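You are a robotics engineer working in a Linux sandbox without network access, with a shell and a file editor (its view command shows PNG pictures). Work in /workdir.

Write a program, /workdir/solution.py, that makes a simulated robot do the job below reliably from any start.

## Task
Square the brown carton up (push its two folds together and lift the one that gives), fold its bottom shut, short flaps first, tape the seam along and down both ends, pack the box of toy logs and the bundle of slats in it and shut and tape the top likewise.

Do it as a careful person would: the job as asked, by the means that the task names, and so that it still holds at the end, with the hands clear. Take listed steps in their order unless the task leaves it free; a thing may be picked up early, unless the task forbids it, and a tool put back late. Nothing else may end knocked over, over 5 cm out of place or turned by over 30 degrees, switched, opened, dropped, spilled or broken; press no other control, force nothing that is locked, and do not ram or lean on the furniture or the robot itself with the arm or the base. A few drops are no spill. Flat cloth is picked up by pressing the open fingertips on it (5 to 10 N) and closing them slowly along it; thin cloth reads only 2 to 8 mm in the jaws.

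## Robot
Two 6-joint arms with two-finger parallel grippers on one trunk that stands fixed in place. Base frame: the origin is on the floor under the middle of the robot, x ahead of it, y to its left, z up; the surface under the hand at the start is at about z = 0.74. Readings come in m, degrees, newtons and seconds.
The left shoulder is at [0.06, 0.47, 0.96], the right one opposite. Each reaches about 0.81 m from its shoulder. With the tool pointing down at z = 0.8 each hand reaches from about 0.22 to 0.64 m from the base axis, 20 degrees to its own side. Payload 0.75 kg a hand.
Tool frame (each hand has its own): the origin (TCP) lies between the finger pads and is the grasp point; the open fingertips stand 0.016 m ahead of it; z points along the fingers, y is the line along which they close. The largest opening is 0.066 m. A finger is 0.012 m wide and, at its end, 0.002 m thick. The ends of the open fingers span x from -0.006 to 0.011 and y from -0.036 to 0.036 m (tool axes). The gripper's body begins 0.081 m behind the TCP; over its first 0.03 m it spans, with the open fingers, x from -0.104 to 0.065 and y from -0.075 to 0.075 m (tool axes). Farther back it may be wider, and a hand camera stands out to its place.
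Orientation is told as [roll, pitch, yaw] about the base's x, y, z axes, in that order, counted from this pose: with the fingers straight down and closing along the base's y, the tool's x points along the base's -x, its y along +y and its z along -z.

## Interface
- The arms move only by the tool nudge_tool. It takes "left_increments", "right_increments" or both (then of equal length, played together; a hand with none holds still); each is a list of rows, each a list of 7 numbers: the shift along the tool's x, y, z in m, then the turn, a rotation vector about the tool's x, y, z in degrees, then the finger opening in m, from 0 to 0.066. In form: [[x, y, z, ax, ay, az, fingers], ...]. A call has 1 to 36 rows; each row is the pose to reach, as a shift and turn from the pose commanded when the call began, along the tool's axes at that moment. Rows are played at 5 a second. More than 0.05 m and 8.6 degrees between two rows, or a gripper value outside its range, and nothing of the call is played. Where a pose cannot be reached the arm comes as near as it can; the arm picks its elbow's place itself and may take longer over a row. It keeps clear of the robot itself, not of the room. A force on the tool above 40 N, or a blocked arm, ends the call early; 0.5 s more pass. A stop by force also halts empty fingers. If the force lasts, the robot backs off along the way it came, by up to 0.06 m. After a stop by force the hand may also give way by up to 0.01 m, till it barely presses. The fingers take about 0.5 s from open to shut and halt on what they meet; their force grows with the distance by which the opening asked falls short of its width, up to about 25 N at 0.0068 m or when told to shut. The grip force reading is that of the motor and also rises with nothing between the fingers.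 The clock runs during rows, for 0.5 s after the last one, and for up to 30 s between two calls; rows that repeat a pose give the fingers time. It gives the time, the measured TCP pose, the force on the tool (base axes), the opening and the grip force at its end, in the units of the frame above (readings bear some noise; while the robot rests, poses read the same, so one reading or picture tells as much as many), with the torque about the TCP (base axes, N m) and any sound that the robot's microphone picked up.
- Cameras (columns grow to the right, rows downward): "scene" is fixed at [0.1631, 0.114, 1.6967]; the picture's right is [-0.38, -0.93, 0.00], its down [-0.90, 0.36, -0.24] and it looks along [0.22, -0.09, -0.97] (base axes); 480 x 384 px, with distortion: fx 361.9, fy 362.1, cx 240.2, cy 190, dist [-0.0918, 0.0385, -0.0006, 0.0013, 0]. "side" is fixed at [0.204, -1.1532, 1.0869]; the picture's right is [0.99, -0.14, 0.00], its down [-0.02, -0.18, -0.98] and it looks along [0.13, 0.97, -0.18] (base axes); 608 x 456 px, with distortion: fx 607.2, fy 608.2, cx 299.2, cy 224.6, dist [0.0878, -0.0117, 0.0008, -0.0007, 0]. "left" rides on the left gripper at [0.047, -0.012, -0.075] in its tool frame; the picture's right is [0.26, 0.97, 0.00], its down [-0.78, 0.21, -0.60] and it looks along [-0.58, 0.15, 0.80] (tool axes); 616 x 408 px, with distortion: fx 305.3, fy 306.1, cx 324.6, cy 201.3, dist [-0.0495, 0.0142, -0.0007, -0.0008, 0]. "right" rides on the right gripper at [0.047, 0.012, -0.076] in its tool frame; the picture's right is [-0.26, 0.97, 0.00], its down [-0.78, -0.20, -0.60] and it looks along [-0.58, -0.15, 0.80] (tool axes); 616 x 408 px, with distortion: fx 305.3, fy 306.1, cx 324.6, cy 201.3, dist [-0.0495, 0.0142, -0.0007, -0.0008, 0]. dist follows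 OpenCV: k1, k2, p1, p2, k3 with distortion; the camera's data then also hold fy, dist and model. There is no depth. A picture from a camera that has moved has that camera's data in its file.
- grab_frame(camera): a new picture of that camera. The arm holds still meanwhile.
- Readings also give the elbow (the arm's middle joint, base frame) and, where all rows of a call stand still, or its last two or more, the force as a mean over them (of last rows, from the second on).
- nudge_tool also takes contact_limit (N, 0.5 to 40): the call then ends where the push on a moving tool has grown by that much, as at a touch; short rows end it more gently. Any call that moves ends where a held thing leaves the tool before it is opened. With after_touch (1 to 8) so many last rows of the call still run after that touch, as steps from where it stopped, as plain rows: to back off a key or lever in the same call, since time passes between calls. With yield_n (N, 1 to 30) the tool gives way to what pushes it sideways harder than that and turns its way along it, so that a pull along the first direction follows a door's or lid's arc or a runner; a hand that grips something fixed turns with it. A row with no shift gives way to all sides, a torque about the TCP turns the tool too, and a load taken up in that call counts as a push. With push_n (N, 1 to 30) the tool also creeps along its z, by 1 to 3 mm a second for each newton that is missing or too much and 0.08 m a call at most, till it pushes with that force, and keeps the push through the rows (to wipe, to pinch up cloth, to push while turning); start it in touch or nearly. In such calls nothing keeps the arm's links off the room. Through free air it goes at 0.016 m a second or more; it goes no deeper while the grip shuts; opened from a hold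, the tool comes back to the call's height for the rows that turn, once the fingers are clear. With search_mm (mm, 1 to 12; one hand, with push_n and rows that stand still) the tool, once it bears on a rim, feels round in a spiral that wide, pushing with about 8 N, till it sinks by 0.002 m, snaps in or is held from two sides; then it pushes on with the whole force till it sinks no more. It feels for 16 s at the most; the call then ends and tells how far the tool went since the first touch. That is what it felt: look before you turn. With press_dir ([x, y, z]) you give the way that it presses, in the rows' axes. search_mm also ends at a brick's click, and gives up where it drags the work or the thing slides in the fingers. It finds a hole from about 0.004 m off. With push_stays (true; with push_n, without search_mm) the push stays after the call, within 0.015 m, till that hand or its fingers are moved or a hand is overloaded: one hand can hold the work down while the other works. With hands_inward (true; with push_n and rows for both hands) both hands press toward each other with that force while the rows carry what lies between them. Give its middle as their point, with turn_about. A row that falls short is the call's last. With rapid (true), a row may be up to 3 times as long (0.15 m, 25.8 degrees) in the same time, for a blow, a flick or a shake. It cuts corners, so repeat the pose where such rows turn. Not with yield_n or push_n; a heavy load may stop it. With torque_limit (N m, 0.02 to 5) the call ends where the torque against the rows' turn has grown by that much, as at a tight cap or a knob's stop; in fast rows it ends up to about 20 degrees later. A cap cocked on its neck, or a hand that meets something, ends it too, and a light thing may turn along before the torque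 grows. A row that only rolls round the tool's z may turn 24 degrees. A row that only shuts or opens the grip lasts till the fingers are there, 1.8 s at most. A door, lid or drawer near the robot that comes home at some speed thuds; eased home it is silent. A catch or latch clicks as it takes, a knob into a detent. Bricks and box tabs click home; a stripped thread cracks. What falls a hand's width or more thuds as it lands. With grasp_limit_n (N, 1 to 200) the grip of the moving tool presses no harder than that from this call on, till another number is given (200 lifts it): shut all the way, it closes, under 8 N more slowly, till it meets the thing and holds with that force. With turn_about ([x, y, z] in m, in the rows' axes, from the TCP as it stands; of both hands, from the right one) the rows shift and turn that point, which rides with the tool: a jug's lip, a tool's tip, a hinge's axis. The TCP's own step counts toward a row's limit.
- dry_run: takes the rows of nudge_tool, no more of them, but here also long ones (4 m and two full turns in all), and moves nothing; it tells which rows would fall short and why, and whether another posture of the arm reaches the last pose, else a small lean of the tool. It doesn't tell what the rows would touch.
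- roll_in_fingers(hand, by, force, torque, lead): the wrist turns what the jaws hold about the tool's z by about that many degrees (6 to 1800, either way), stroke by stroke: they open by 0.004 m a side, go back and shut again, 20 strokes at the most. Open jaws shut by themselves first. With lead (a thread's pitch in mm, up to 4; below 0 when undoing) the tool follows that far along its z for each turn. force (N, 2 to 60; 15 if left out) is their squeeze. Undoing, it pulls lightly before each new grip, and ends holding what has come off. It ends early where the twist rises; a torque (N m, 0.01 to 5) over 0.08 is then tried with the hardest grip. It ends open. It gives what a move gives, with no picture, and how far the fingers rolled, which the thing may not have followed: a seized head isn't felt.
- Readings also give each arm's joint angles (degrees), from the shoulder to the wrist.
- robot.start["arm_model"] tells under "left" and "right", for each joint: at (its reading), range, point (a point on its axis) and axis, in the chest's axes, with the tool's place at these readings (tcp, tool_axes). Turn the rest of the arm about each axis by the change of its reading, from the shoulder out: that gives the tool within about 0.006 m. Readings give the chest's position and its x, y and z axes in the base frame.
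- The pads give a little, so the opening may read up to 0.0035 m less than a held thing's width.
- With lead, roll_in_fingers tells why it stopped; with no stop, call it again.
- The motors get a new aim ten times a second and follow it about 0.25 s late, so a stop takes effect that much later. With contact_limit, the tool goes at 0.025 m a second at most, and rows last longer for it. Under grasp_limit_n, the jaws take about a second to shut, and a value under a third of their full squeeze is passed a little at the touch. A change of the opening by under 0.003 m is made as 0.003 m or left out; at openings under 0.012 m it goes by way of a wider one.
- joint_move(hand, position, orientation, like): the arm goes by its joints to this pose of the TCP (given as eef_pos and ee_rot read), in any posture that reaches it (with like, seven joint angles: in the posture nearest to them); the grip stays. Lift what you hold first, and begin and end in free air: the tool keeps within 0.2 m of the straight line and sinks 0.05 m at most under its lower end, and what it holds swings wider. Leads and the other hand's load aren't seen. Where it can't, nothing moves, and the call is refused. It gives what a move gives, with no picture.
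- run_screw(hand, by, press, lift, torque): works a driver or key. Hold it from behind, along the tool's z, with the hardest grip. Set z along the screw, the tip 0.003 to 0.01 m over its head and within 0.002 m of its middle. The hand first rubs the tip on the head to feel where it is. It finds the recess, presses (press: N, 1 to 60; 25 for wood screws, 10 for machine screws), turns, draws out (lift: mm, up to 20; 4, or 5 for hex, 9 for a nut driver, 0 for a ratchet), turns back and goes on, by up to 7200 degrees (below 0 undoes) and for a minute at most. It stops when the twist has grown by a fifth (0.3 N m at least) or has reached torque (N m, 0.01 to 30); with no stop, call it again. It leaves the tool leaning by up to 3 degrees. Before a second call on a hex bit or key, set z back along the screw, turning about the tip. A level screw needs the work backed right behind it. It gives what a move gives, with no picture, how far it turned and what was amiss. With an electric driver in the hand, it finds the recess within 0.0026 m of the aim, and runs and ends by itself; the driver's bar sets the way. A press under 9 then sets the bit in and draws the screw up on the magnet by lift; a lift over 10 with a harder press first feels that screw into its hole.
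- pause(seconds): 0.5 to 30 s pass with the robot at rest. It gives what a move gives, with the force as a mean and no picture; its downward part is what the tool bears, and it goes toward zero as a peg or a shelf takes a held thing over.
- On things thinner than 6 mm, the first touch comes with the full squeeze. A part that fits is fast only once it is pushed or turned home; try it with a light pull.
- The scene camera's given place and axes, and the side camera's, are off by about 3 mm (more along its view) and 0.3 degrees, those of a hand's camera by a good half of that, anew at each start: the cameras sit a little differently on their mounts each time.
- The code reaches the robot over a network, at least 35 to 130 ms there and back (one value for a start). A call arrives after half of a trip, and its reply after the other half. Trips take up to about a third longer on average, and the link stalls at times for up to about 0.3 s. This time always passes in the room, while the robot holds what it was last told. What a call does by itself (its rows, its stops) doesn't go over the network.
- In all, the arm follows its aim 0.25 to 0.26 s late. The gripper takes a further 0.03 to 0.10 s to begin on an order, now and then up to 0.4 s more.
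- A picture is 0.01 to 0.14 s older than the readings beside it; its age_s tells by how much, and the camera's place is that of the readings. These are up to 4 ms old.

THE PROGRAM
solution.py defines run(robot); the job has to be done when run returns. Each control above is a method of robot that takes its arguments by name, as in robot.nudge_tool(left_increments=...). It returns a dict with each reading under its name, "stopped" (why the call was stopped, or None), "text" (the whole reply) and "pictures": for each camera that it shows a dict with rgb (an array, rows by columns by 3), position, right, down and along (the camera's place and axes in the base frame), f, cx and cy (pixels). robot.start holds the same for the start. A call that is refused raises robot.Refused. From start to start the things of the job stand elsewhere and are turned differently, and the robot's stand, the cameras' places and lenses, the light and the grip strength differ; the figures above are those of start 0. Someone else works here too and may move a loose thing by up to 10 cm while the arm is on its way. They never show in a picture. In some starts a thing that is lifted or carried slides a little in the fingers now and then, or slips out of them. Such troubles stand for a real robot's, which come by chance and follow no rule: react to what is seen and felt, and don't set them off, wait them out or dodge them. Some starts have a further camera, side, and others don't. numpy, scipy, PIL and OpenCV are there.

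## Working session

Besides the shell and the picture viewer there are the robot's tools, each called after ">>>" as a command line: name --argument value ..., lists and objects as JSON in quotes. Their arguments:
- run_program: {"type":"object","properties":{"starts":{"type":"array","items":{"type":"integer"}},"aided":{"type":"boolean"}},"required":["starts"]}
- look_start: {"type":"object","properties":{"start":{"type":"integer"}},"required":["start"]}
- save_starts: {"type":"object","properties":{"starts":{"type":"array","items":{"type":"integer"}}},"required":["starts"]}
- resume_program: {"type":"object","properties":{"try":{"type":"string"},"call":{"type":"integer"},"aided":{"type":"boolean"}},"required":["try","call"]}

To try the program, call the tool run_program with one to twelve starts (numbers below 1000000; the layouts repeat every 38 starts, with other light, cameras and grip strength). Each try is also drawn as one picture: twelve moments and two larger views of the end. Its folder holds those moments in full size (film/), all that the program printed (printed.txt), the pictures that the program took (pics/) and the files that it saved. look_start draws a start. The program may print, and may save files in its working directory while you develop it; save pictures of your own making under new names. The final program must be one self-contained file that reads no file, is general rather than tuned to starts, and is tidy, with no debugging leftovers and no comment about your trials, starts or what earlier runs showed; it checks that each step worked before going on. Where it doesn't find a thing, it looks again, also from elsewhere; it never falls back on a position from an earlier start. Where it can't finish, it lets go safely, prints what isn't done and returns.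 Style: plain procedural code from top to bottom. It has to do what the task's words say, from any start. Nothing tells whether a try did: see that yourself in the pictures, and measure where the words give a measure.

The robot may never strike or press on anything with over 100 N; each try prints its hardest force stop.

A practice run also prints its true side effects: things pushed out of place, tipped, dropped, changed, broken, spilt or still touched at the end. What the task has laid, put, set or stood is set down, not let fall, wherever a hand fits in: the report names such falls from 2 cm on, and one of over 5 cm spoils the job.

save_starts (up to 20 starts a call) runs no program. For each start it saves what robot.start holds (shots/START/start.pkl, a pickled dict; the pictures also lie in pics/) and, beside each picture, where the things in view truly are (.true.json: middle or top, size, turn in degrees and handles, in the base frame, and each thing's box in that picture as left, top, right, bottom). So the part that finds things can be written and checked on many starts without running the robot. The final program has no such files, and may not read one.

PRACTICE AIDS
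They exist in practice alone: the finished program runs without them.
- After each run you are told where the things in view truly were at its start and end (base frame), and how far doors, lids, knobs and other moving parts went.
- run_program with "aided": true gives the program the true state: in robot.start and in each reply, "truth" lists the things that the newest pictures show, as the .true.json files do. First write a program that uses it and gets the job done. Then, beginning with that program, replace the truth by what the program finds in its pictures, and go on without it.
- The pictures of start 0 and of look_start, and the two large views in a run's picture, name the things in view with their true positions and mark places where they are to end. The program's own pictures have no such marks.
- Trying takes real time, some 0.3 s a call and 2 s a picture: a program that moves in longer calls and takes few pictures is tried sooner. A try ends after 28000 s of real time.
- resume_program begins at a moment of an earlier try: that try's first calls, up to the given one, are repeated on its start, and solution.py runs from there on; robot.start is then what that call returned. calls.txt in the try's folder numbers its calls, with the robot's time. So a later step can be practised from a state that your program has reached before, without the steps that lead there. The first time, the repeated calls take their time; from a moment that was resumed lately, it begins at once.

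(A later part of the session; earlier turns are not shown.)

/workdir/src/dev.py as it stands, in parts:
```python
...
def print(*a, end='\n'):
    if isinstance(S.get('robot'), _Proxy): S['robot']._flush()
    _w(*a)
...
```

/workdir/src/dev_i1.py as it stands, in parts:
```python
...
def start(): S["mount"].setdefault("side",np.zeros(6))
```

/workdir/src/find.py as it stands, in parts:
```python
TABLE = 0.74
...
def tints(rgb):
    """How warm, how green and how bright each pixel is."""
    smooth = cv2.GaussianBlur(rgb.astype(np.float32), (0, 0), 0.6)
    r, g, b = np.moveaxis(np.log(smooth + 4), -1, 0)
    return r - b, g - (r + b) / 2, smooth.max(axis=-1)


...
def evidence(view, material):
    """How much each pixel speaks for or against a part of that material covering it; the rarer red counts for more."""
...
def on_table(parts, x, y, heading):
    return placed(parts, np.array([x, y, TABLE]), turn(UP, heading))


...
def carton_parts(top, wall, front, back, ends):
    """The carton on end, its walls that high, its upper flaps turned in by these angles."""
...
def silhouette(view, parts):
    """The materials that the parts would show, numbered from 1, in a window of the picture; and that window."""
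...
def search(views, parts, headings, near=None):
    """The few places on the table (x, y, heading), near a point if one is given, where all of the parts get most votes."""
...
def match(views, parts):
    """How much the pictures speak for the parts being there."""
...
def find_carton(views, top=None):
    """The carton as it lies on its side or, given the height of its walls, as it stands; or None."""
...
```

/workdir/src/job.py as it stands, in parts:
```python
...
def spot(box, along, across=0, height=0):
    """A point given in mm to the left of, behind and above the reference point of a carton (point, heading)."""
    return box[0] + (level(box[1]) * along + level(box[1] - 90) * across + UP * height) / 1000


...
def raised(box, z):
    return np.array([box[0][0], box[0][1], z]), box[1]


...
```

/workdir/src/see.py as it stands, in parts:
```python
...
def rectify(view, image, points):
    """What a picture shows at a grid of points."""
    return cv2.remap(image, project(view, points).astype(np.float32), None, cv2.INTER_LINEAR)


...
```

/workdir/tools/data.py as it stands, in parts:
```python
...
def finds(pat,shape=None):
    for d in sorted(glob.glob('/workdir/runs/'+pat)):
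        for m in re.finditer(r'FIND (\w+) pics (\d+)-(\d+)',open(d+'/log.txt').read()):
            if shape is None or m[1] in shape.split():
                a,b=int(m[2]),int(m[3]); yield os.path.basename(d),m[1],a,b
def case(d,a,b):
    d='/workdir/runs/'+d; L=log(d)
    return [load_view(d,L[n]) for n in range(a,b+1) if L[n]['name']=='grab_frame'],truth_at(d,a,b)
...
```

```bash
cd /workdir; python3 - <<E
import re
L=open('runs/097_start32/log.txt').read().split('\n')
i=[k for k,l in enumerate(L) if l.startswith('== close_side')][0]; k=0
for l in L[i:]:
    if 'FIND carton' in l or 'GRIP' in l or l.startswith(('--','Trouble','  CLOSE','  IS_T','  TAPED')) or 'stopped' in l and l[0]=='#' or l.startswith('>>') and 'rip' in l: print(l[:170].replace('the force on the tool passed its limit','')); k+=1
    if k>42: break
E
```

```text
  FIND carton162 pics 65-67 [82/2/0 93/1/3 95/1/6] 1.5s -> [ 394 -146] y133 w86 f[ 2 -1  1] err[-4 -3] 0.1 || bb=0 fb=0 lb=0 rb=-0 | C[ 398 -143  856] y133
-- fold_short_flaps
-- fold_long_flaps
  FIND carton162 pics 87-88 [58/0/0 94/0/7] 1.0s -> [ 386 -145] y130 w93 f[90 86 91] err[-4  0] 1.3 || bt=1 ft=6 lw=92 | C[ 390 -146  856] y129
-- take_gun
-- tape_seam
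  GRIP pic 101 [ 34   1 -15] [-0.   2.3 -0.6] true: pry -1.1 piv -0.4 roller err [-1  2  7] bt=1 ft=6 lw=92 | C[ 390 -147  856] y129 gun[ 566 -359 1062  135   89]
>> -121 -37 -64 0 0 | rip | read [-126    1  -39]
>> -121 -21 -64 0 0 | rip | read [-125    0  -23]
>> -120 -2 -64 0 0 | rip | read [-125    0   -5]
>> -101 -1 -10 0 0 -3 | rip | read [-99   3  15]
>> -70 -2 -10 0 0 -5 | rip | read [-68   0  14]
>> -5 -2 -10 0 0 -5 | rip, rip | read [-4  3 13]
>> 97 -2 -10 0 0 -6 | rip, rip, rip | read [104  -1   5]
>> 108 -5 79 14 10 | rip | read [114   0  -8]
>> 106 -21 79 14 10 | rip | read [114  -1 -23]
>> 106 -35 79 14 10 | rip | read [113   0 -37]
  GRIP pic 143 [ 33   1 -13] [-0.   3.2 -0.1] true: pry -2.4 piv -0.1 roller err [1 6 3] bt=1 ft=2 lw=92 | C[ 394 -150  856] y129 gun[ 561 -346 1103  134   89]
-- lay_gun_down
  FIND carton162 pics 151-153 [70/2/0 90/1/4 96/0/7] 1.3s -> [ 389 -146] y131 w91 f[47 50 88] err[-4 -1] 0.4 || ft=1 | C[ 394 -145  856] y131 gun[ 562 -420  769   -5    0
-- hold_flaps
  FIND carton162 pics 162-163 [49/1/0 94/0/7] 1.0s -> [ 390 -147] y131 w92 f[49 52 87] err[-4  1] 0.6 || ft=2 lw=92 | C[ 394 -149  856] y131
Trouble: the long flaps aren't down
-- let_go
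  FIND carton162 pics 168-170 [70/2/0 89/2/5 93/0/8] 1.3s -> [ 392 -145] y130 w91 f[47 51 88] err[-5  0] 0.5 || ft=1 | C[ 396 -146  856] y130
-- hold_flaps
  FIND carton162 pics 179-180 [50/1/0 94/0/6] 1.0s -> [ 393 -148] y131 w92 f[49 52 88] err[-4  1] 1.2 || ft=2 lw=92 | C[ 397 -149  856] y130
Trouble: the long flaps aren't down
-- let_go
  FIND carton162 pics 185-187 [71/2/0 90/2/4 96/0/7] 1.4s -> [ 395 -145] y130 w91 f[46 49 89] err[-4  0] 0.6 || ft=1 | C[ 399 -146  856] y130
-- hold_flaps
  FIND carton162 pics 196-197 [49/0/0 90/0/7] 1.0s -> [ 395 -147] y130 w92 f[50 53 87] err[-4  1] 0.8 || bt=1 ft=2 lw=92 | C[ 399 -148  856] y129
Trouble: the long flaps aren't down
-- let_go
  FIND carton162 pics 202-204 [71/2/0 89/2/4 96/0/10] 1.3s -> [ 396 -143] y130 w91 f[47 50 89] err[-5  0] 0.5 || ft=1 | C[ 401 -144  856] y129
-- hold_flaps
  FIND carton162 pics 213-214 [50/1/0 94/0/6] 1.0s -> [ 398 -148] y130 w92 f[51 54 87] err[-4  0] 1.0 || bt=1 ft=2 lw=92 | C[ 402 -148  856] y129
Trouble: the long flaps aren't down
-- let_go
  FIND carton162 pics 219-221 [70/3/0 90/2/4 96/0/9] 1.4s -> [ 400 -144] y129 w92 f[46 51 89] err[-5 -1] 0.9 || | C[ 405 -143  856] y128
-- hold_flaps
  FIND carton162 pics 230-231 [49/1/0 93/0/6] 1.1s -> [ 401 -146] y129 w92 f[50 52 87] err[-4  0] 0.8 || ft=1 lw=92 | C[ 406 -147  856] y128
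Trouble: the long flaps aren't down
```

```bash
cd /workdir/tools; sed -n 1,40p data.py; cat > ev8.py <<'E'
from data import *
import sys
b,a,z,top=sys.argv[1],int(sys.argv[2]),int(sys.argv[3]),int(sys.argv[4])
V,T=case(b,a,z); box=find_carton(V,top); print(box[:4])
ims=[]
for v in V:
    for fl in (box.flaps,(90,90,90)):
        P=on_table(carton_parts(top,box.wall,*fl),*box[0][:2],box[1]); pic,w=silhouette(v,P); print(v['camera'],fl,match([v],P))
    im=v['rgb'].copy(); P=on_table(box.parts,*box[0][:2],box[1]); pic,w=silhouette(v,P)
    e=evidence(v,'card'); ei=np.dstack([np.clip(-e,0,1),np.clip(e,0,1),0*e]); ei=(ei*255).astype(np.uint8)
    for I in (im,ei):
        c,_=cv2.findContours((pic>0).astype(np.uint8),cv2.RETR_EXTERNAL,cv2.CHAIN_APPROX_NONE,offset=(int(w[1].start),int(w[0].start))); cv2.drawContours(I,c,-1,(255,255,255),1)
    ims.append(np.vstack([cv2.resize(I[w],(330,330)) for I in (im,ei)]))
cv2.imwrite('/workdir/v/a.png',np.hstack(ims)[...,::-1])
E
python3 ev8.py 097_start32 151 153 162
```

```text
"""offline data set: views + truth at each FIND of the runs given"""
import sys,pickle,os,re,glob,json,numpy as np,cv2
np.set_printoptions(precision=3,suppress=True,linewidth=200)
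G=globals()
exec(''.join(open('/workdir/'+f).read() for f in open('/workdir/src/parts').read().split()))
def load_view(d,e):
    f=glob.glob(f"{d}/p{e['n']:04d}_*.png")[0]; cam=f[:-4].split('_')[-1]; pc=json.load(open(f[:-4]+'.json')); pc['rgb']=cv2.imread(f)[...,::-1].copy()
    class R:
        def grab_frame(s,camera): return dict(pictures={camera:pc})
    S.update(e['S']); S['robot']=R(); S['mount'].setdefault('side',np.zeros(6)); v=look(cam); v['n']=e['n']; return v
_L={}
def log(d):
    if d not in _L: _L[d]={e['n']:e for e in pickle.load(open(d+'/log.pkl','rb'))}
    return _L[d]
def truth_at(d,a,b):
    T={}; new=set()
    for n,e in log(d).items():
        if n>b: break
        for t in e['reply'].get('truth',[]):
            T[t['name']]=t
            if n>=a: new.add(t['name'])
    T['_new']=new; return T
def finds(pat,shape=None):
    for d in sorted(glob.glob('/workdir/runs/'+pat)):
        for m in re.finditer(r'FIND (\w+) pics (\d+)-(\d+)',open(d+'/log.txt').read()):
            if shape is None or m[1] in shape.split():
                a,b=int(m[2]),int(m[3]); yield os.path.basename(d),m[1],a,b
def case(d,a,b):
    d='/workdir/runs/'+d; L=log(d)
    return [load_view(d,L[n]) for n in range(a,b+1) if L[n]['name']=='grab_frame'],truth_at(d,a,b)
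def tile(ims,cols,size=(400,280),path='/workdir/v/a.png'):
    out=[]
    for im in ims:
        k=min(size[0]/im.shape[1],size[1]/im.shape[0]); r=cv2.resize(im,None,fx=k,fy=k,interpolation=cv2.INTER_AREA if k<1 else cv2.INTER_LINEAR)
        if r.ndim==2: r=np.dstack([r]*3)
        c=np.zeros((size[1],size[0],3),np.uint8); c[:r.shape[0],:r.shape[1]]=r[:size[1],:size[0]]; out.append(c)
    while len(out)%cols: out.append(out[0]*0)
    cv2.imwrite(path,np.vstack([np.hstack(out[i:i+cols]) for i in range(0,len(out),cols)])[...,::-1])
def label(im,t):
    im=im.copy(); cv2.putText(im,t,(5,22),0,0.7,(0,0,0),4); cv2.putText(im,t,(5,22),0,0.7,(255,255,0),2); return im
(array([ 0.389, -0.146,  0.74 ]), np.float64(130.93579100206983), np.float64(91.35914200654541), array([46.696, 49.89 , 88.33 ]))
scene [46.696 49.89  88.33 ] 3069.0884
scene (90, 90, 90) 3043.2534
left [46.696 49.89  88.33 ] 11607.414
left (90, 90, 90) 11594.703
right [46.696 49.89  88.33 ] 18646.914
right (90, 90, 90) 18052.729
```

View /workdir/v/a.png

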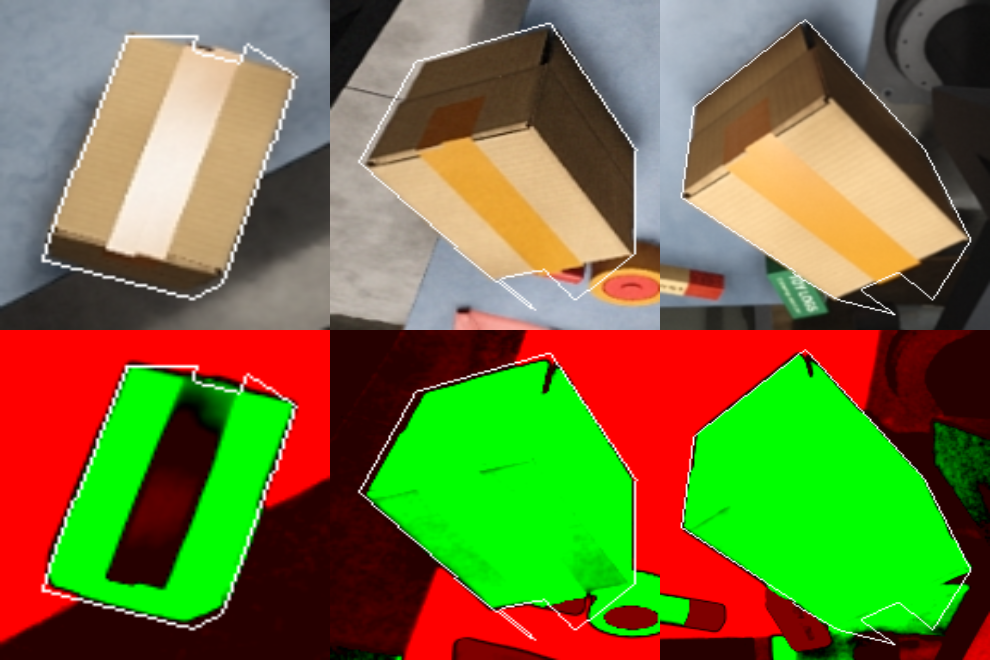

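```bash
cd /workdir/tools; cat > ev9.py <<'E'
from data import *
import sys
for b,sh,a,z in sorted(set(finds('097*','carton162 carton92'))|set(finds('089*start[1379]*','carton162 carton92'))):
    top=int(sh[6:]); V,T=case(b,a,z); w='bottom' if top==162 else 'top'
    fl=[T.get(f'brown carton {s} {w} flap',{}).get('now') if f'brown carton {s} {w} flap' in T['_new'] else None for s in('front','back')]
    fl=[f for f in fl if f is not None]
    zz=[T[n]['centre'][2] for n in T['_new'] if n.endswith('wall')]
    if not fl or max(fl)<25 or not zz or (zz[0]>0.83)!=(top==162): continue
    if b=='097_start32' and a>190: continue
    box=find_carton(V,top)
    if box is None: continue
    g=[]
    for v in V:
        m=[match([v],on_table(carton_parts(top,box.wall,*f),*box[0][:2],box[1])) for f in ((48,48,87),(90,90,90))]
        ar=[(silhouette(v,on_table(carton_parts(top,box.wall,*f),*box[0][:2],box[1]))[0]>0).sum() for f in ((48,48,87),(90,90,90))]
        lid=raised(box,TABLE+top/1000); br=rectify(v,tints(v['rgb'])[2],np.array([[spot(lid,al,ac,2) for ac in range(-56,57,4)] for al in range(-28,29,7)]))
        p=np.median(br,0); g.append('%s %5.2f (%4d) dark %.2f'%(v['camera'][0],(m[0]-m[1])/max(ar[0]-ar[1],1),ar[0]-ar[1],np.sort(p[6:-6])[2]/np.percentile(np.r_[p[:6],p[-6:]],30)))
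    print('%-11s %3d %3d'%(b[4:],a,top),'true %2d'%min(fl),'fit %2d'%box.flaps[:2].min(),*g,sep=' | ',flush=True)
E
python3 ev9.py > /tmp/ev9.txt; grep -v "true 9[01]\|true 8" /tmp/ev9.txt | cut -c1-150; echo; grep "true 9[01]\|true 8" /tmp/ev9.txt | python3 -c "
import sys,re,numpy as np
R=[]
for l in sys.stdin:
    v=re.findall(r'(\w) +(-?[\d.]+) \( *\d+\) dark ([\d.]+)',l); fit=int(re.search(r'fit (\d+)',l)[1]); g=[float(x[1]) for x in v]; d=[float(x[2]) for x in v]
    if fit<80 or min(g)>-0.25 or max(d)<0.85: print(l[:150].rstrip())
    R.append((min(g),max(d)))
print(len(R),np.percentile(R,[0,10,50,90,100],axis=0).T)"
```

```text
start15     126 162 | true 52 | fit 52 | s -146.28 (-379) dark 0.09 | l  0.70 ( 636) dark 0.06 | r  0.73 ( 737) dark 0.05
start15     139 162 | true 52 | fit 52 | s -139.38 (-365) dark 0.09 | l  0.70 ( 650) dark 0.06 | r  0.74 ( 731) dark 0.05
start15     156 162 | true 52 | fit 51 | s -46.65 (-304) dark 0.08 | l  0.79 ( 549) dark 16.27 | r  0.79 ( 831) dark 0.06
start15     198 162 | true 52 | fit 52 | s -48.43 (-308) dark 0.09 | l  0.76 ( 571) dark 16.82 | r  0.80 ( 862) dark 0.06
start15     211 162 | true 52 | fit 51 | s -37.19 (-304) dark 0.09 | l  0.78 ( 568) dark 15.55 | r  0.81 ( 871) dark 0.06
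start15     259 162 | true 51 | fit 52 | s -52.89 (-361) dark 0.11 | l  0.75 ( 560) dark 8.34 | r  0.73 ( 825) dark 0.05
start15     272 162 | true 51 | fit 52 | s -77.29 (-372) dark 0.10 | l  0.73 ( 572) dark 10.64 | r  0.75 ( 834) dark 0.05
start15     290 162 | true 51 | fit 51 | s -9.86 (-319) dark 0.09 | l  0.78 ( 574) dark 15.77 | r  0.83 ( 884) dark 0.06
start15     354 162 | true 52 | fit 52 | s -208.92 (-392) dark 0.07 | l  0.83 ( 654) dark 0.06 | r  0.95 ( 644) dark 0.05
start15     367 162 | true 52 | fit 52 | s -156.52 (-392) dark 0.07 | l  0.84 ( 650) dark 0.06 | r  0.92 ( 654) dark 0.05
start15     384 162 | true 51 | fit 52 | s -36.80 (-281) dark 0.09 | l  0.80 ( 551) dark 13.86 | r  0.86 ( 838) dark 0.06
start15     444 162 | true 52 | fit 52 | s -150.96 (-384) dark 0.07 | l  0.80 ( 687) dark 0.05 | r  0.97 ( 636) dark 0.05
start18     283  92 | true 52 | fit 51 | s  0.01 ( 186) dark 0.52 | l  0.47 ( 408) dark 0.62 | r  0.66 ( 618) dark 0.07
start18     296  92 | true 52 | fit 51 | s  0.04 ( 197) dark 0.49 | l  0.46 ( 423) dark 0.76 | r  0.67 ( 639) dark 0.07
start18     381  92 | true 50 | fit 51 | s  0.14 ( 191) dark 0.46 | l  0.50 ( 428) dark 1.18 | r  0.67 ( 641) dark 0.06
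start18     455  92 | true 52 | fit 51 | s  0.18 ( 193) dark 0.42 | l  0.53 ( 445) dark 0.30 | r  0.67 ( 640) dark 0.07
start18     510  92 | true 52 | fit 51 | s -0.18 ( 225) dark 0.65 | l  0.47 ( 511) dark 0.42 | r  0.91 ( 520) dark 0.70
start18     523  92 | true 52 | fit 51 | s -0.01 ( 201) dark 0.64 | l  0.43 ( 497) dark 0.47 | r  0.96 ( 506) dark 0.67
start32      80 162 | true 38 | fit 46 | s 71.93 (-266) dark 0.10 | l  0.47 ( 580) dark 0.90 | r  0.91 ( 833) dark 0.06
start32      90 162 | true 38 | fit 46 | s 100.55 (-245) dark 0.10 | l  0.50 ( 578) dark 0.91 | r  0.92 ( 851) dark 0.07
start32     100 162 | true 38 | fit 47 | s 71.70 (-261) dark 0.10 | l  0.45 ( 580) dark 0.77 | r  0.92 ( 808) dark 0.06
start32     110 162 | true 38 | fit 46 | s 71.92 (-278) dark 0.10 | l  0.44 ( 551) dark 0.86 | r  0.91 ( 836) dark 0.07
start32     120 162 | true 38 | fit 46 | s 72.04 (-267) dark 0.10 | l  0.46 ( 574) dark 0.96 | r  0.92 ( 834) dark 0.07
start32     130 162 | true 38 | fit 46 | s 79.58 (-261) dark 0.10 | l  0.45 ( 571) dark 0.79 | r  0.93 ( 801) dark 0.06
start32     140 162 | true 38 | fit 46 | s 76.66 (-277) dark 0.10 | l  0.48 ( 582) dark 0.90 | r  0.93 ( 825) dark 0.07
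start33     357  92 | true 52 | fit 52 | s  0.14 ( 187) dark 0.96 | l  0.61 ( 438) dark 0.12 | r  0.50 ( 651) dark 0.06
start7      315  92 | true 52 | fit 50 | s -0.30 ( 120) dark 0.98 | l  0.29 ( 414) dark 0.43 | r  0.73 ( 606) dark 0.07
start7      351  92 | true 51 | fit 50 | s -0.31 ( 136) dark 0.96 | l  0.26 ( 435) dark 0.40 | r  0.74 ( 629) dark 0.07
start7      364  92 | true 51 | fit 51 | s -0.24 ( 120) dark 0.98 | l  0.36 ( 405) dark 0.50 | r  0.76 ( 630) dark 0.06
start9      223 162 | true 52 | fit 53 | s -81.95 (-274) dark 0.05 | l  0.56 ( 556) dark 4.09 | r  0.65 ( 832) dark 0.06
start9      285 162 | true 52 | fit 52 | s -91.00 (-272) dark 0.05 | l  0.59 ( 569) dark 4.47 | r  0.56 ( 825) dark 0.05
start9      302 162 | true 51 | fit 52 | s -44.41 (-271) dark 0.05 | l  0.63 ( 570) dark 10.00 | r  0.64 ( 873) dark 0.05
start9      364 162 | true 52 | fit 52 | s -87.61 (-263) dark 0.05 | l  0.60 ( 551) dark 7.86 | r  0.62 ( 859) dark 0.04
start9      426 162 | true 52 | fit 53 | s -73.48 (-260) dark 0.06 | l  0.60 ( 576) dark 8.25 | r  0.58 ( 838) dark 0.05
start9      488 162 | true 52 | fit 53 | s -74.79 (-271) dark 0.05 | l  0.60 ( 569) dark 5.23 | r  0.57 ( 828) dark 0.05
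start9      505 162 | true 51 | fit 53 | s -58.63 (-281) dark 0.05 | l  0.60 ( 544) dark 9.21 | r  0.65 ( 823) dark 0.06
start11     108 162 | true 52 | fit 51 | s -48.89 ( -86) dark 0.10 | l  0.69 ( 581) dark 2.04 | r  0.69 ( 819) dark 0.05
start11     125 162 | true 51 | fit 52 | s -23.46 ( -73) dark 0.11 | l  0.74 ( 531) dark 10.64 | r  0.75 ( 798) dark 0.05
start6      142 162 | true 51 | fit 51 | s  0.53 ( 188) dark 0.06 | l  0.51 ( 607) dark 0.21 | r  0.65 ( 841) dark 0.06
start6      159 162 | true 51 | fit 51 | s  0.24 ( 193) dark 0.09 | l  0.67 ( 494) dark 3.70 | r  0.81 ( 787) dark 0.07

start15      96 162 | true 90 | fit 88 | s -153.28 (-337) dark 0.58 | r  0.01 ( 794) dark 0.99
start15     167 162 | true 90 | fit 88 | s -168.73 (-303) dark 0.59 | r  0.03 ( 859) dark 0.99
start15     222 162 | true 90 | fit 88 | s -196.80 (-317) dark 0.59 | r -0.03 ( 839) dark 1.01
start15     305 162 | true 90 | fit 86 | s -203.30 (-322) dark 0.58 | r -0.03 ( 902) dark 1.00
start15     395 162 | true 90 | fit 87 | s -153.57 (-334) dark 0.60 | r  0.00 ( 809) dark 1.00
start18      82 162 | true 90 | fit 87 | s -673.30 (-411) dark 0.98 | r -0.12 ( 763) dark 0.98
start18     110 162 | true 89 | fit 87 | s -659.58 (-461) dark 0.98 | l -0.08 ( 800) dark 0.98 | r -0.21 ( 905) dark 0.98
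start18     123 162 | true 89 | fit 89 | s -670.23 (-478) dark 0.99 | l -0.09 ( 849) dark 0.97 | r -0.23 ( 916) dark 0.98
start18     140 162 | true 89 | fit 84 | s -683.16 (-396) dark 0.99 | l  0.26 ( 498) dark 0.99 | r -0.08 ( 797) dark 0.99
start18     257  92 | true 90 | fit 90 | s -0.13 ( 195) dark 0.99 | r -0.12 ( 643) dark 0.99
start18     307  92 | true 90 | fit 90 | s -0.21 ( 188) dark 1.00 | r -0.10 ( 637) dark 1.00
start18     392  92 | true 90 | fit 90 | s -0.13 ( 168) dark 1.00 | r -0.12 ( 642) dark 1.00
start18     466  92 | true 90 | fit 89 | s -0.13 ( 175) dark 0.99 | r -0.13 ( 637) dark 0.99
start33     124 162 | true 90 | fit 88 | s -439.18 (-405) dark 0.56 | r -0.15 ( 773) dark 0.94
start33     167 162 | true 90 | fit 86 | s -740.65 (-465) dark 1.03 | l  0.16 ( 470) dark 1.02 | r -0.15 ( 787) dark 1.02
start33     180 162 | true 90 | fit 85 | s -741.08 (-438) dark 1.03 | l  0.17 ( 488) dark 1.02 | r -0.17 ( 750) dark 1.02
start7      108 162 | true 90 | fit 86 | s -410.32 (-333) dark 0.97 | r -0.11 ( 775) dark 0.97
start7      195 162 | true 89 | fit 89 | s -635.90 (-308) dark 0.99 | l  0.56 ( 530) dark 0.98 | r -0.06 ( 821) dark 0.99
start9      172 162 | true 90 | fit 87 | s -509.81 (-319) dark 0.95 | r -0.16 ( 778) dark 0.97
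start9      234 162 | true 90 | fit 87 | s -513.31 (-268) dark 0.96 | r -0.16 ( 846) dark 0.98
start9      313 162 | true 90 | fit 87 | s -531.79 (-290) dark 0.98 | r -0.09 ( 824) dark 0.99
start9      375 162 | true 90 | fit 88 | s -529.62 (-256) dark 0.98 | r -0.15 ( 856) dark 0.99
start9      437 162 | true 90 | fit 88 | s -490.98 (-268) dark 0.97 | r -0.16 ( 823) dark 0.98
start9      516 162 | true 90 | fit 88 | s -508.98 (-273) dark 0.98 | r -0.12 ( 827) dark 0.98
start1       90 162 | true 90 | fit 88 | s -231.98 (-329) dark 0.64 | r -0.12 ( 738) dark 0.92
start1      158 162 | true 90 | fit 85 | s -564.73 (-310) dark 1.01 | l  0.49 ( 457) dark 1.01 | r -0.06 ( 762) dark 1.01
start1      171 162 | true 90 | fit 85 | s -553.44 (-307) dark 1.01 | l  0.48 ( 478) dark 1.01 | r -0.06 ( 754) dark 1.01
start11      90 162 | true 90 | fit 88 | s -136.75 ( -96) dark 0.51 | r -0.14 ( 746) dark 0.93
start11     136 162 | true 90 | fit 89 | s -138.24 ( -60) dark 0.53 | r -0.14 ( 819) dark 0.97
start11     208 162 | true 90 | fit 86 | s -358.53 ( -59) dark 1.03 | l  0.16 ( 573) dark 1.03 | r -0.08 ( 802) dark 1.02
start11     237 162 | true 90 | fit 86 | s -399.16 ( -76) dark 1.04 | l  0.23 ( 539) dark 1.01 | r -0.09 ( 811) dark 1.02
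start15     100 162 | true 90 | fit 88 | s -164.33 (-308) dark 0.59 | r -0.06 ( 752) dark 0.97
start15     163 162 | true 90 | fit 85 | s -746.50 (-318) dark 1.02 | l -0.01 ( 501) dark 1.01 | r -0.05 ( 782) dark 1.02
start15     176 162 | true 90 | fit 86 | s -718.97 (-316) dark 1.02 | l  0.01 ( 507) dark 1.02 | r -0.08 ( 770) dark 1.01
start18     146 162 | true 90 | fit 89 | s -682.04 (-446) dark 0.96 | r -0.14 ( 776) dark 0.96
start18     339  92 | true 90 | fit 89 | s -0.17 ( 186) dark 0.99 | r -0.10 ( 640) dark 0.98
start3       90 162 | true 90 | fit 88 | s -220.93 (-268) dark 0.55 | r -0.14 ( 759) dark 0.94
start3      153 162 | true 90 | fit 84 | s -376.37 (-258) dark 1.03 | l  0.22 ( 513) dark 1.02 | r -0.12 ( 806) dark 1.03
start3      166 162 | true 90 | fit 86 | s -393.68 (-250) dark 1.03 | l  0.20 ( 500) dark 1.01 | r -0.14 ( 776) dark 1.03
start32      87 162 | true 90 | fit 86 | s -183.17 (-265) dark 0.48 | r  0.15 ( 736) dark 0.97
start32     151 162 | true 90 | fit 46 | s 39.12 (-266) dark 1.01 | l -0.02 ( 547) dark 1.00 | r  0.72 ( 788) dark 1.00
start32     162 162 | true 90 | fit 48 | s -2.32 (-263) dark 0.60 | r  0.23 ( 744) dark 1.00
start32     168 162 | true 90 | fit 46 | s 52.94 (-265) dark 1.01 | l  0.04 ( 525) dark 1.00 | r  0.72 ( 791) dark 1.00
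start32     179 162 | true 90 | fit 49 | s  3.96 (-267) dark 0.76 | r  0.22 ( 739) dark 1.00
start32     185 162 | true 90 | fit 45 | s 43.95 (-268) dark 1.01 | l  0.11 ( 515) dark 1.00 | r  0.68 ( 792) dark 1.00
start8       88 162 | true 90 | fit 89 | s -642.60 (-305) dark 0.96 | r -0.17 ( 754) dark 0.95
start8      162 162 | true 90 | fit 86 | s -700.88 (-345) dark 1.03 | l  0.03 ( 502) dark 1.01 | r -0.13 ( 784) dark 1.03
start8      175 162 | true 90 | fit 87 | s -700.13 (-334) dark 1.04 | l  0.06 ( 527) dark 1.01 | r -0.15 ( 796) dark 1.02
98 [[-18.88   -1.006  -0.265  -0.03    0.23 ]
 [  0.92    0.96    1.      1.03    1.1  ]]
```

```bash
cd /workdir; cat > tools/before.py <<'E'
import sys,re
d,pat,n=sys.argv[1],sys.argv[2],int(sys.argv[3])
L=open(f'/workdir/runs/{d}/log.txt').read().split('\n'); i=[k for k,l in enumerate(L) if pat in l][int(sys.argv[4]) if len(sys.argv)>4 else 0]
out=[]
for k,l in enumerate(L[:i+1]):
    l=l.replace('the force on the tool passed its limit','').replace('; the commanded pose is now the measured one','').replace('(the readings are from after the stop)','')
    if l.startswith('>>') and out and out[-1][0]=='#': out[-1]=re.sub(r' heard.*','',out[-1])+' '+l.replace('| read','').replace('|  ','')
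    else: out.append(re.sub(r'pics \S+ ','',l))
print('\n'.join(re.sub(' +',' ',l)[:165] for l in out[-n:]))
E
python3 tools/before.py 097_start1 "no hold" 32; echo; python3 tools/before.py 097_start6 "got stuck" 18; echo;  python3 tools/before.py 097_start11 "along its way" 12; echo; python3 tools/before.py 097_start8 "Trouble" 12
```

```text
#279 t568 | r [449 -501 945] e[3 0 7] a1.3 F[0 -1 2] w65.9
 FIND gun [73/5/0 80/5/0] -> [ 410 -485] y4 err[-7 -7] -0.6
#282 t570 | r [444 -495 940] e[0 0 2] a0.5 F[6 0 0] w65.9
#283 t573 | r [447 -484 759] e[1 -1 1] a0.4 F[-4 1 4] w65.9
#284 t575 | r [448 -484 759] e[2 -1 1] a0.4 F[-6 1 4] w21.6
#285 t580 | r [444 -494 1039] e[0 1 1] a0.6 F[1 0 -10] w21.6
-- tape_seam
#286 t586 | r [480 -471 1165] e[1 -1 0] a0.3 F[-8 0 -9] w21.6
#287 t589 | r [480 -472 1164] e[1 -2 -1] a0.9 F[-3 0 -4] w21.6
#288 t591 | r [565 -337 1056] e[-1 0 -2] a0.8 F[-11 -1 -7] w21.6
 GRIP pic 290 [ 39 1 -13] [-0. 1.1 -0.3] true: pry -1.3 piv 0.6 roller err [-4 6 10] bt=90 ft=90 lt=90 rt=90 lw=92 | C[ 356 -134 787] y136 gun[ 553 -331 996 141 88]
#291 t595 | r [593 -361 871] e[-1 0 -2] a0.7 F[-11 2 -2] w21.6 >> -145 -38 -57 0 0 [-145 -2 -42]
#292 t596 | r [582 -350 874] e[0 0 0] a0.6 F[12 -2 -10] w21.6 >> -128 -37 -57 0 0 [-129 -1 -38]
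#293 t597 | r [579 -348 876] e[2 -3 2] a1.2 F[15 -3 -8] w21.6 >> -121 -37 -57 0 0 [-126 -1 -38]
#294 t598 | r [578 -348 877] e[2 -5 3] a1.4 F[15 -4 -8] w21.6 >> -118 -37 -57 0 0 | rip [-126 -1 -38]
#295 t599 | r [581 -349 872] e[0 0 -1] a0.7 F[-11 2 -2] w21.6 >> -128 -37 -57 0 0 [-128 -1 -39]
#296 t600 | r [585 -354 875] e[0 -1 -1] a0.6 F[-12 1 -1] w21.6 >> -128 -21 -61 0 0 [-129 -1 -24]
#297 t601 | r [582 -352 878] e[1 -4 2] a1.1 F[15 -5 -9] w21.6 >> -121 -21 -61 0 0 [-126 -1 -23]
#298 t601 | r [581 -352 879] e[3 -6 3] a1.3 F[15 -5 -9] w21.6 >> -118 -21 -61 0 0 | rip [-126 0 -22]
#299 t602 | r [585 -353 875] e[-1 0 -1] a0.7 F[-11 1 -2] w21.6 >> -128 -21 -61 0 0 [-127 -1 -24]
#300 t603 | r [587 -357 883] e[0 -2 -2] a0.8 F[-11 0 -1] w22.0 >> -128 -2 -64 0 0 [-130 -1 -6]
#301 t604 | r [585 -357 887] e[3 -7 2] a1.7 F[16 -5 -9] w22.0 >> -121 -2 -64 0 0 [-128 0 -4]
#302 t605 | r [584 -357 889] e[3 -8 5] a2.0 F[17 -6 -9] w22.0 >> -118 -2 -64 0 0 [-128 1 -2]
#303 t606 | r [584 -357 890] e[5 -10 5] a2.2 F[18 -8 -8] w22.0 >> -116 -2 -64 0 0 [-127 1 -2]
#304 t606 | r [583 -356 890] e[5 -11 6] a2.4 F[14 -7 -8] w22.3 >> -113 -2 -64 0 0 [-126 1 -2]
#305 t608 | r [587 -357 884] e[0 -1 -1] a0.6 F[-12 2 -1] w22.3 >> -128 -2 -64 0 0 [-129 -1 -3]
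#306 t615 | r [533 -300 1009] e[0 0 1] a0.4 F[12 1 -4] w22.3 >> -112 24 -30 [-111 1 25]
#307 t620 | r [486 -258 1017] e[3 -6 -1] a1.6 F[3 -2 0] w22.0 >> -101 -1 -10 0 0 -3 | rip [-113 -5 -4]
#308 t623 | r [481 -253 1016] e[4 -6 -1] a1.8 F[3 -2 0] w22.3 >> -94 -1 -10 0 0 -3 | rip [-107 -5 -4]
#309 t626 | r [478 -249 1016] e[5 -7 -1] a2.2 F[4 -2 1] w22.7 >> -87 -1 -10 0 0 -3 | rip [-103 -5 -5]
#310 t629 | r [473 -245 1017] e[5 -9 -1] a2.9 F[4 -4 0] w23.0 >> -80 -1 -10 0 0 -3 | rip, rip [-99 -5 -5]
Trouble: the roller finds no hold on the flaps

#116 t223 | r [479 -471 1163] e[0 -1 -2] a0.2 F[-9 -1 -10] w21.8 head pan, tilt: [18.9, 52.7]
#117 t229 | r [480 -470 1165] e[2 0 -1] a0.7 F[0 0 -3] w21.8 head pan, tilt: [18.9, 52.7]
#118 t231 | r [546 -351 1125] e[0 0 -3] a0.6 F[-12 1 -9] w21.8 head pan, tilt: [18.9, 52.7]
 GRIP pic 120 [ 35 1 -12] [-0. 0.4 -0.5] true: pry -0.6 piv -0.4 roller err [-1 4 5] bb=78 fb=79 lb=89 rb=89 bt=1 ft=1 lw=92 | C[ 356 -138 856] y130 gun[ 531 -348 10
#121 t235 | r [577 -387 919] e[-1 0 -1] a0.3 F[-13 3 -3] w21.8 head pan, tilt: [18.9, 52.7] >> -145 -38 -64 0 0 [-144 -1 -40]
#122 t236 | r [568 -376 924] e[0 -1 2] a0.8 F[14 -4 -9] w21.8 head pan, tilt: [18.9, 52.7] >> -128 -37 -64 0 0 [-130 0 -37]
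#123 t237 | r [566 -375 926] e[3 -6 4] a1.8 F[15 -7 -7] w21.8 head pan, tilt: [18.9, 52.7] >> -121 -37 -64 0 0 | rip [-129 2 -37]
#124 t238 | r [568 -376 920] e[-1 0 -2] a0.7 F[-12 2 -2] w21.8 head pan, tilt: [18.9, 52.7] >> -131 -37 -64 0 0 [-130 -1 -40]
#125 t240 | r [569 -377 940] e[0 0 3] a0.6 F[0 0 -10] w21.8 head pan, tilt: [18.9, 52.7] >> -131 -21 -64 0 0 [-131 0 -20]
#126 t241 | r [566 -374 941] e[1 -4 3] a1.9 F[16 -7 -7] w21.8 head pan, tilt: [18.9, 52.7] >> -124 -21 -64 0 0 | rip [-129 1 -23]
#127 t242 | r [568 -376 937] e[-1 1 -1] a0.4 F[-12 2 -3] w21.8 head pan, tilt: [18.9, 52.7] >> -131 -21 -64 0 0 [-130 -1 -22]
#128 t243 | r [569 -376 959] e[-1 0 3] a0.9 F[0 1 -9] w21.8 head pan, tilt: [18.9, 52.7] >> -131 -2 -64 0 0 [-130 -1 -1]
#129 t244 | r [566 -374 959] e[1 -3 3] a1.8 F[14 -4 -7] w21.8 head pan, tilt: [18.9, 52.7] >> -124 -2 -64 0 0 | rip [-128 0 -4]
#130 t245 | r [568 -376 956] e[-1 0 -1] a0.6 F[-12 3 -3] w21.8 head pan, tilt: [18.9, 52.7] >> -130 -2 -64 0 0 [-130 -1 -4]
#131 t252 | r [518 -317 1084] e[1 -4 3] a1.0 F[12 -3 -2] w21.8 head pan, tilt: [18.9, 52.7] >> -112 24 -30 [-118 1 25]
#132 t257 | r [471 -266 1104] e[2 -6 12] a2.5 F[10 1 5] w21.8 head pan, tilt: [18.9, 52.7] >> -101 -1 -10 0 0 -3 [-112 1 9]
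#133 t259 | r [453 -248 1109] e[5 -10 18] a4.7 F[12 -4 9] w22.9 head pan, tilt: [18.9, 52.7] >> -70 -2 -10 0 0 -5 [-94 2 12]
Trouble: the roller has got stuck

#89 t176 | r [460 -391 1150] e[0 -1 0] a0.5 F[-1 0 -5] w63.6
 FIND carton162 [52/0/0 93/0/0] 0.9s -> [ 347 -134] y127 w95 f[89 90 90] err[2 8] -1.3 || ft=4 lw=93 | C[ 344 -142 856] y128
-- take_gun
#92 t178 | r [460 -391 1152] e[0 -1 2] a0.1 F[0 0 -5] w63.6
#93 t181 | r [397 -462 939] e[1 0 1] a0.4 F[8 2 -1] w63.6
 FIND gun [75/5/0 80/2/0] -> [ 362 -450] y1 err[2 4] 1.4
#96 t182 | r [395 -464 937] e[0 0 -1] a0.3 F[8 3 0] w63.6
#97 t185 | r [398 -452 759] e[0 0 1] a0.3 F[-6 1 5] w63.6
#98 t187 | r [399 -452 759] e[1 -1 1] a0.4 F[-5 0 4] w21.8
#99 t192 | r [395 -463 1037] e[0 1 -1] a0.5 F[1 1 -11] w21.5
-- tape_seam
Trouble: the right hand can't take the tape gun along its way

#351 t707 | r [259 -14 1086] e[1 0 1] a0.2 F[0 3 -10] w20.9 >> 140 50 15 | snap [140 1 51]
#352 t711 | r [565 -312 1096] e[0 1 -1] a0.3 F[-12 0 -8] w20.9
 GRIP pic 354 [ 36 0 -16] [ 0.2 24. 1.1] true: pry 0.3 piv -1.0 roller err [1 1 5] bt=90 ft=90 lt=90 rt=90 lw=92 | C[ 352 -138 787] y136 gun[ 540 -335 1046 -175 72]
#355 t716 | l [233 -15 973] e[0 -2 1] a0.5 F[2 -1 -4] w65.9
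-- lay_gun_down
#356 t719 | r [478 -468 1165] e[0 2 0] a0.4 F[10 1 3] w20.9
#357 t722 | r [477 -471 1165] e[-1 -1 0] a0.6 F[9 0 3] w20.5
#358 t724 | r [397 -441 1032] e[0 0 0] a0.3 F[9 3 -2] w20.9
#359 t728 | r [399 -430 795] e[0 0 2] a0.2 F[-5 0 3] w20.5
#360 t730 | r [399 -430 756] e[0 0 1] a0.3 F[-3 -1 7] w20.9
#361 t731 | r [401 -429 757] e[0 0 0] a0.1 F[0 1 4] w45.0 stopped in row 2 (right hand): at 40 N 
Trouble: stopped in row 2 (right hand): at 40 N 
```

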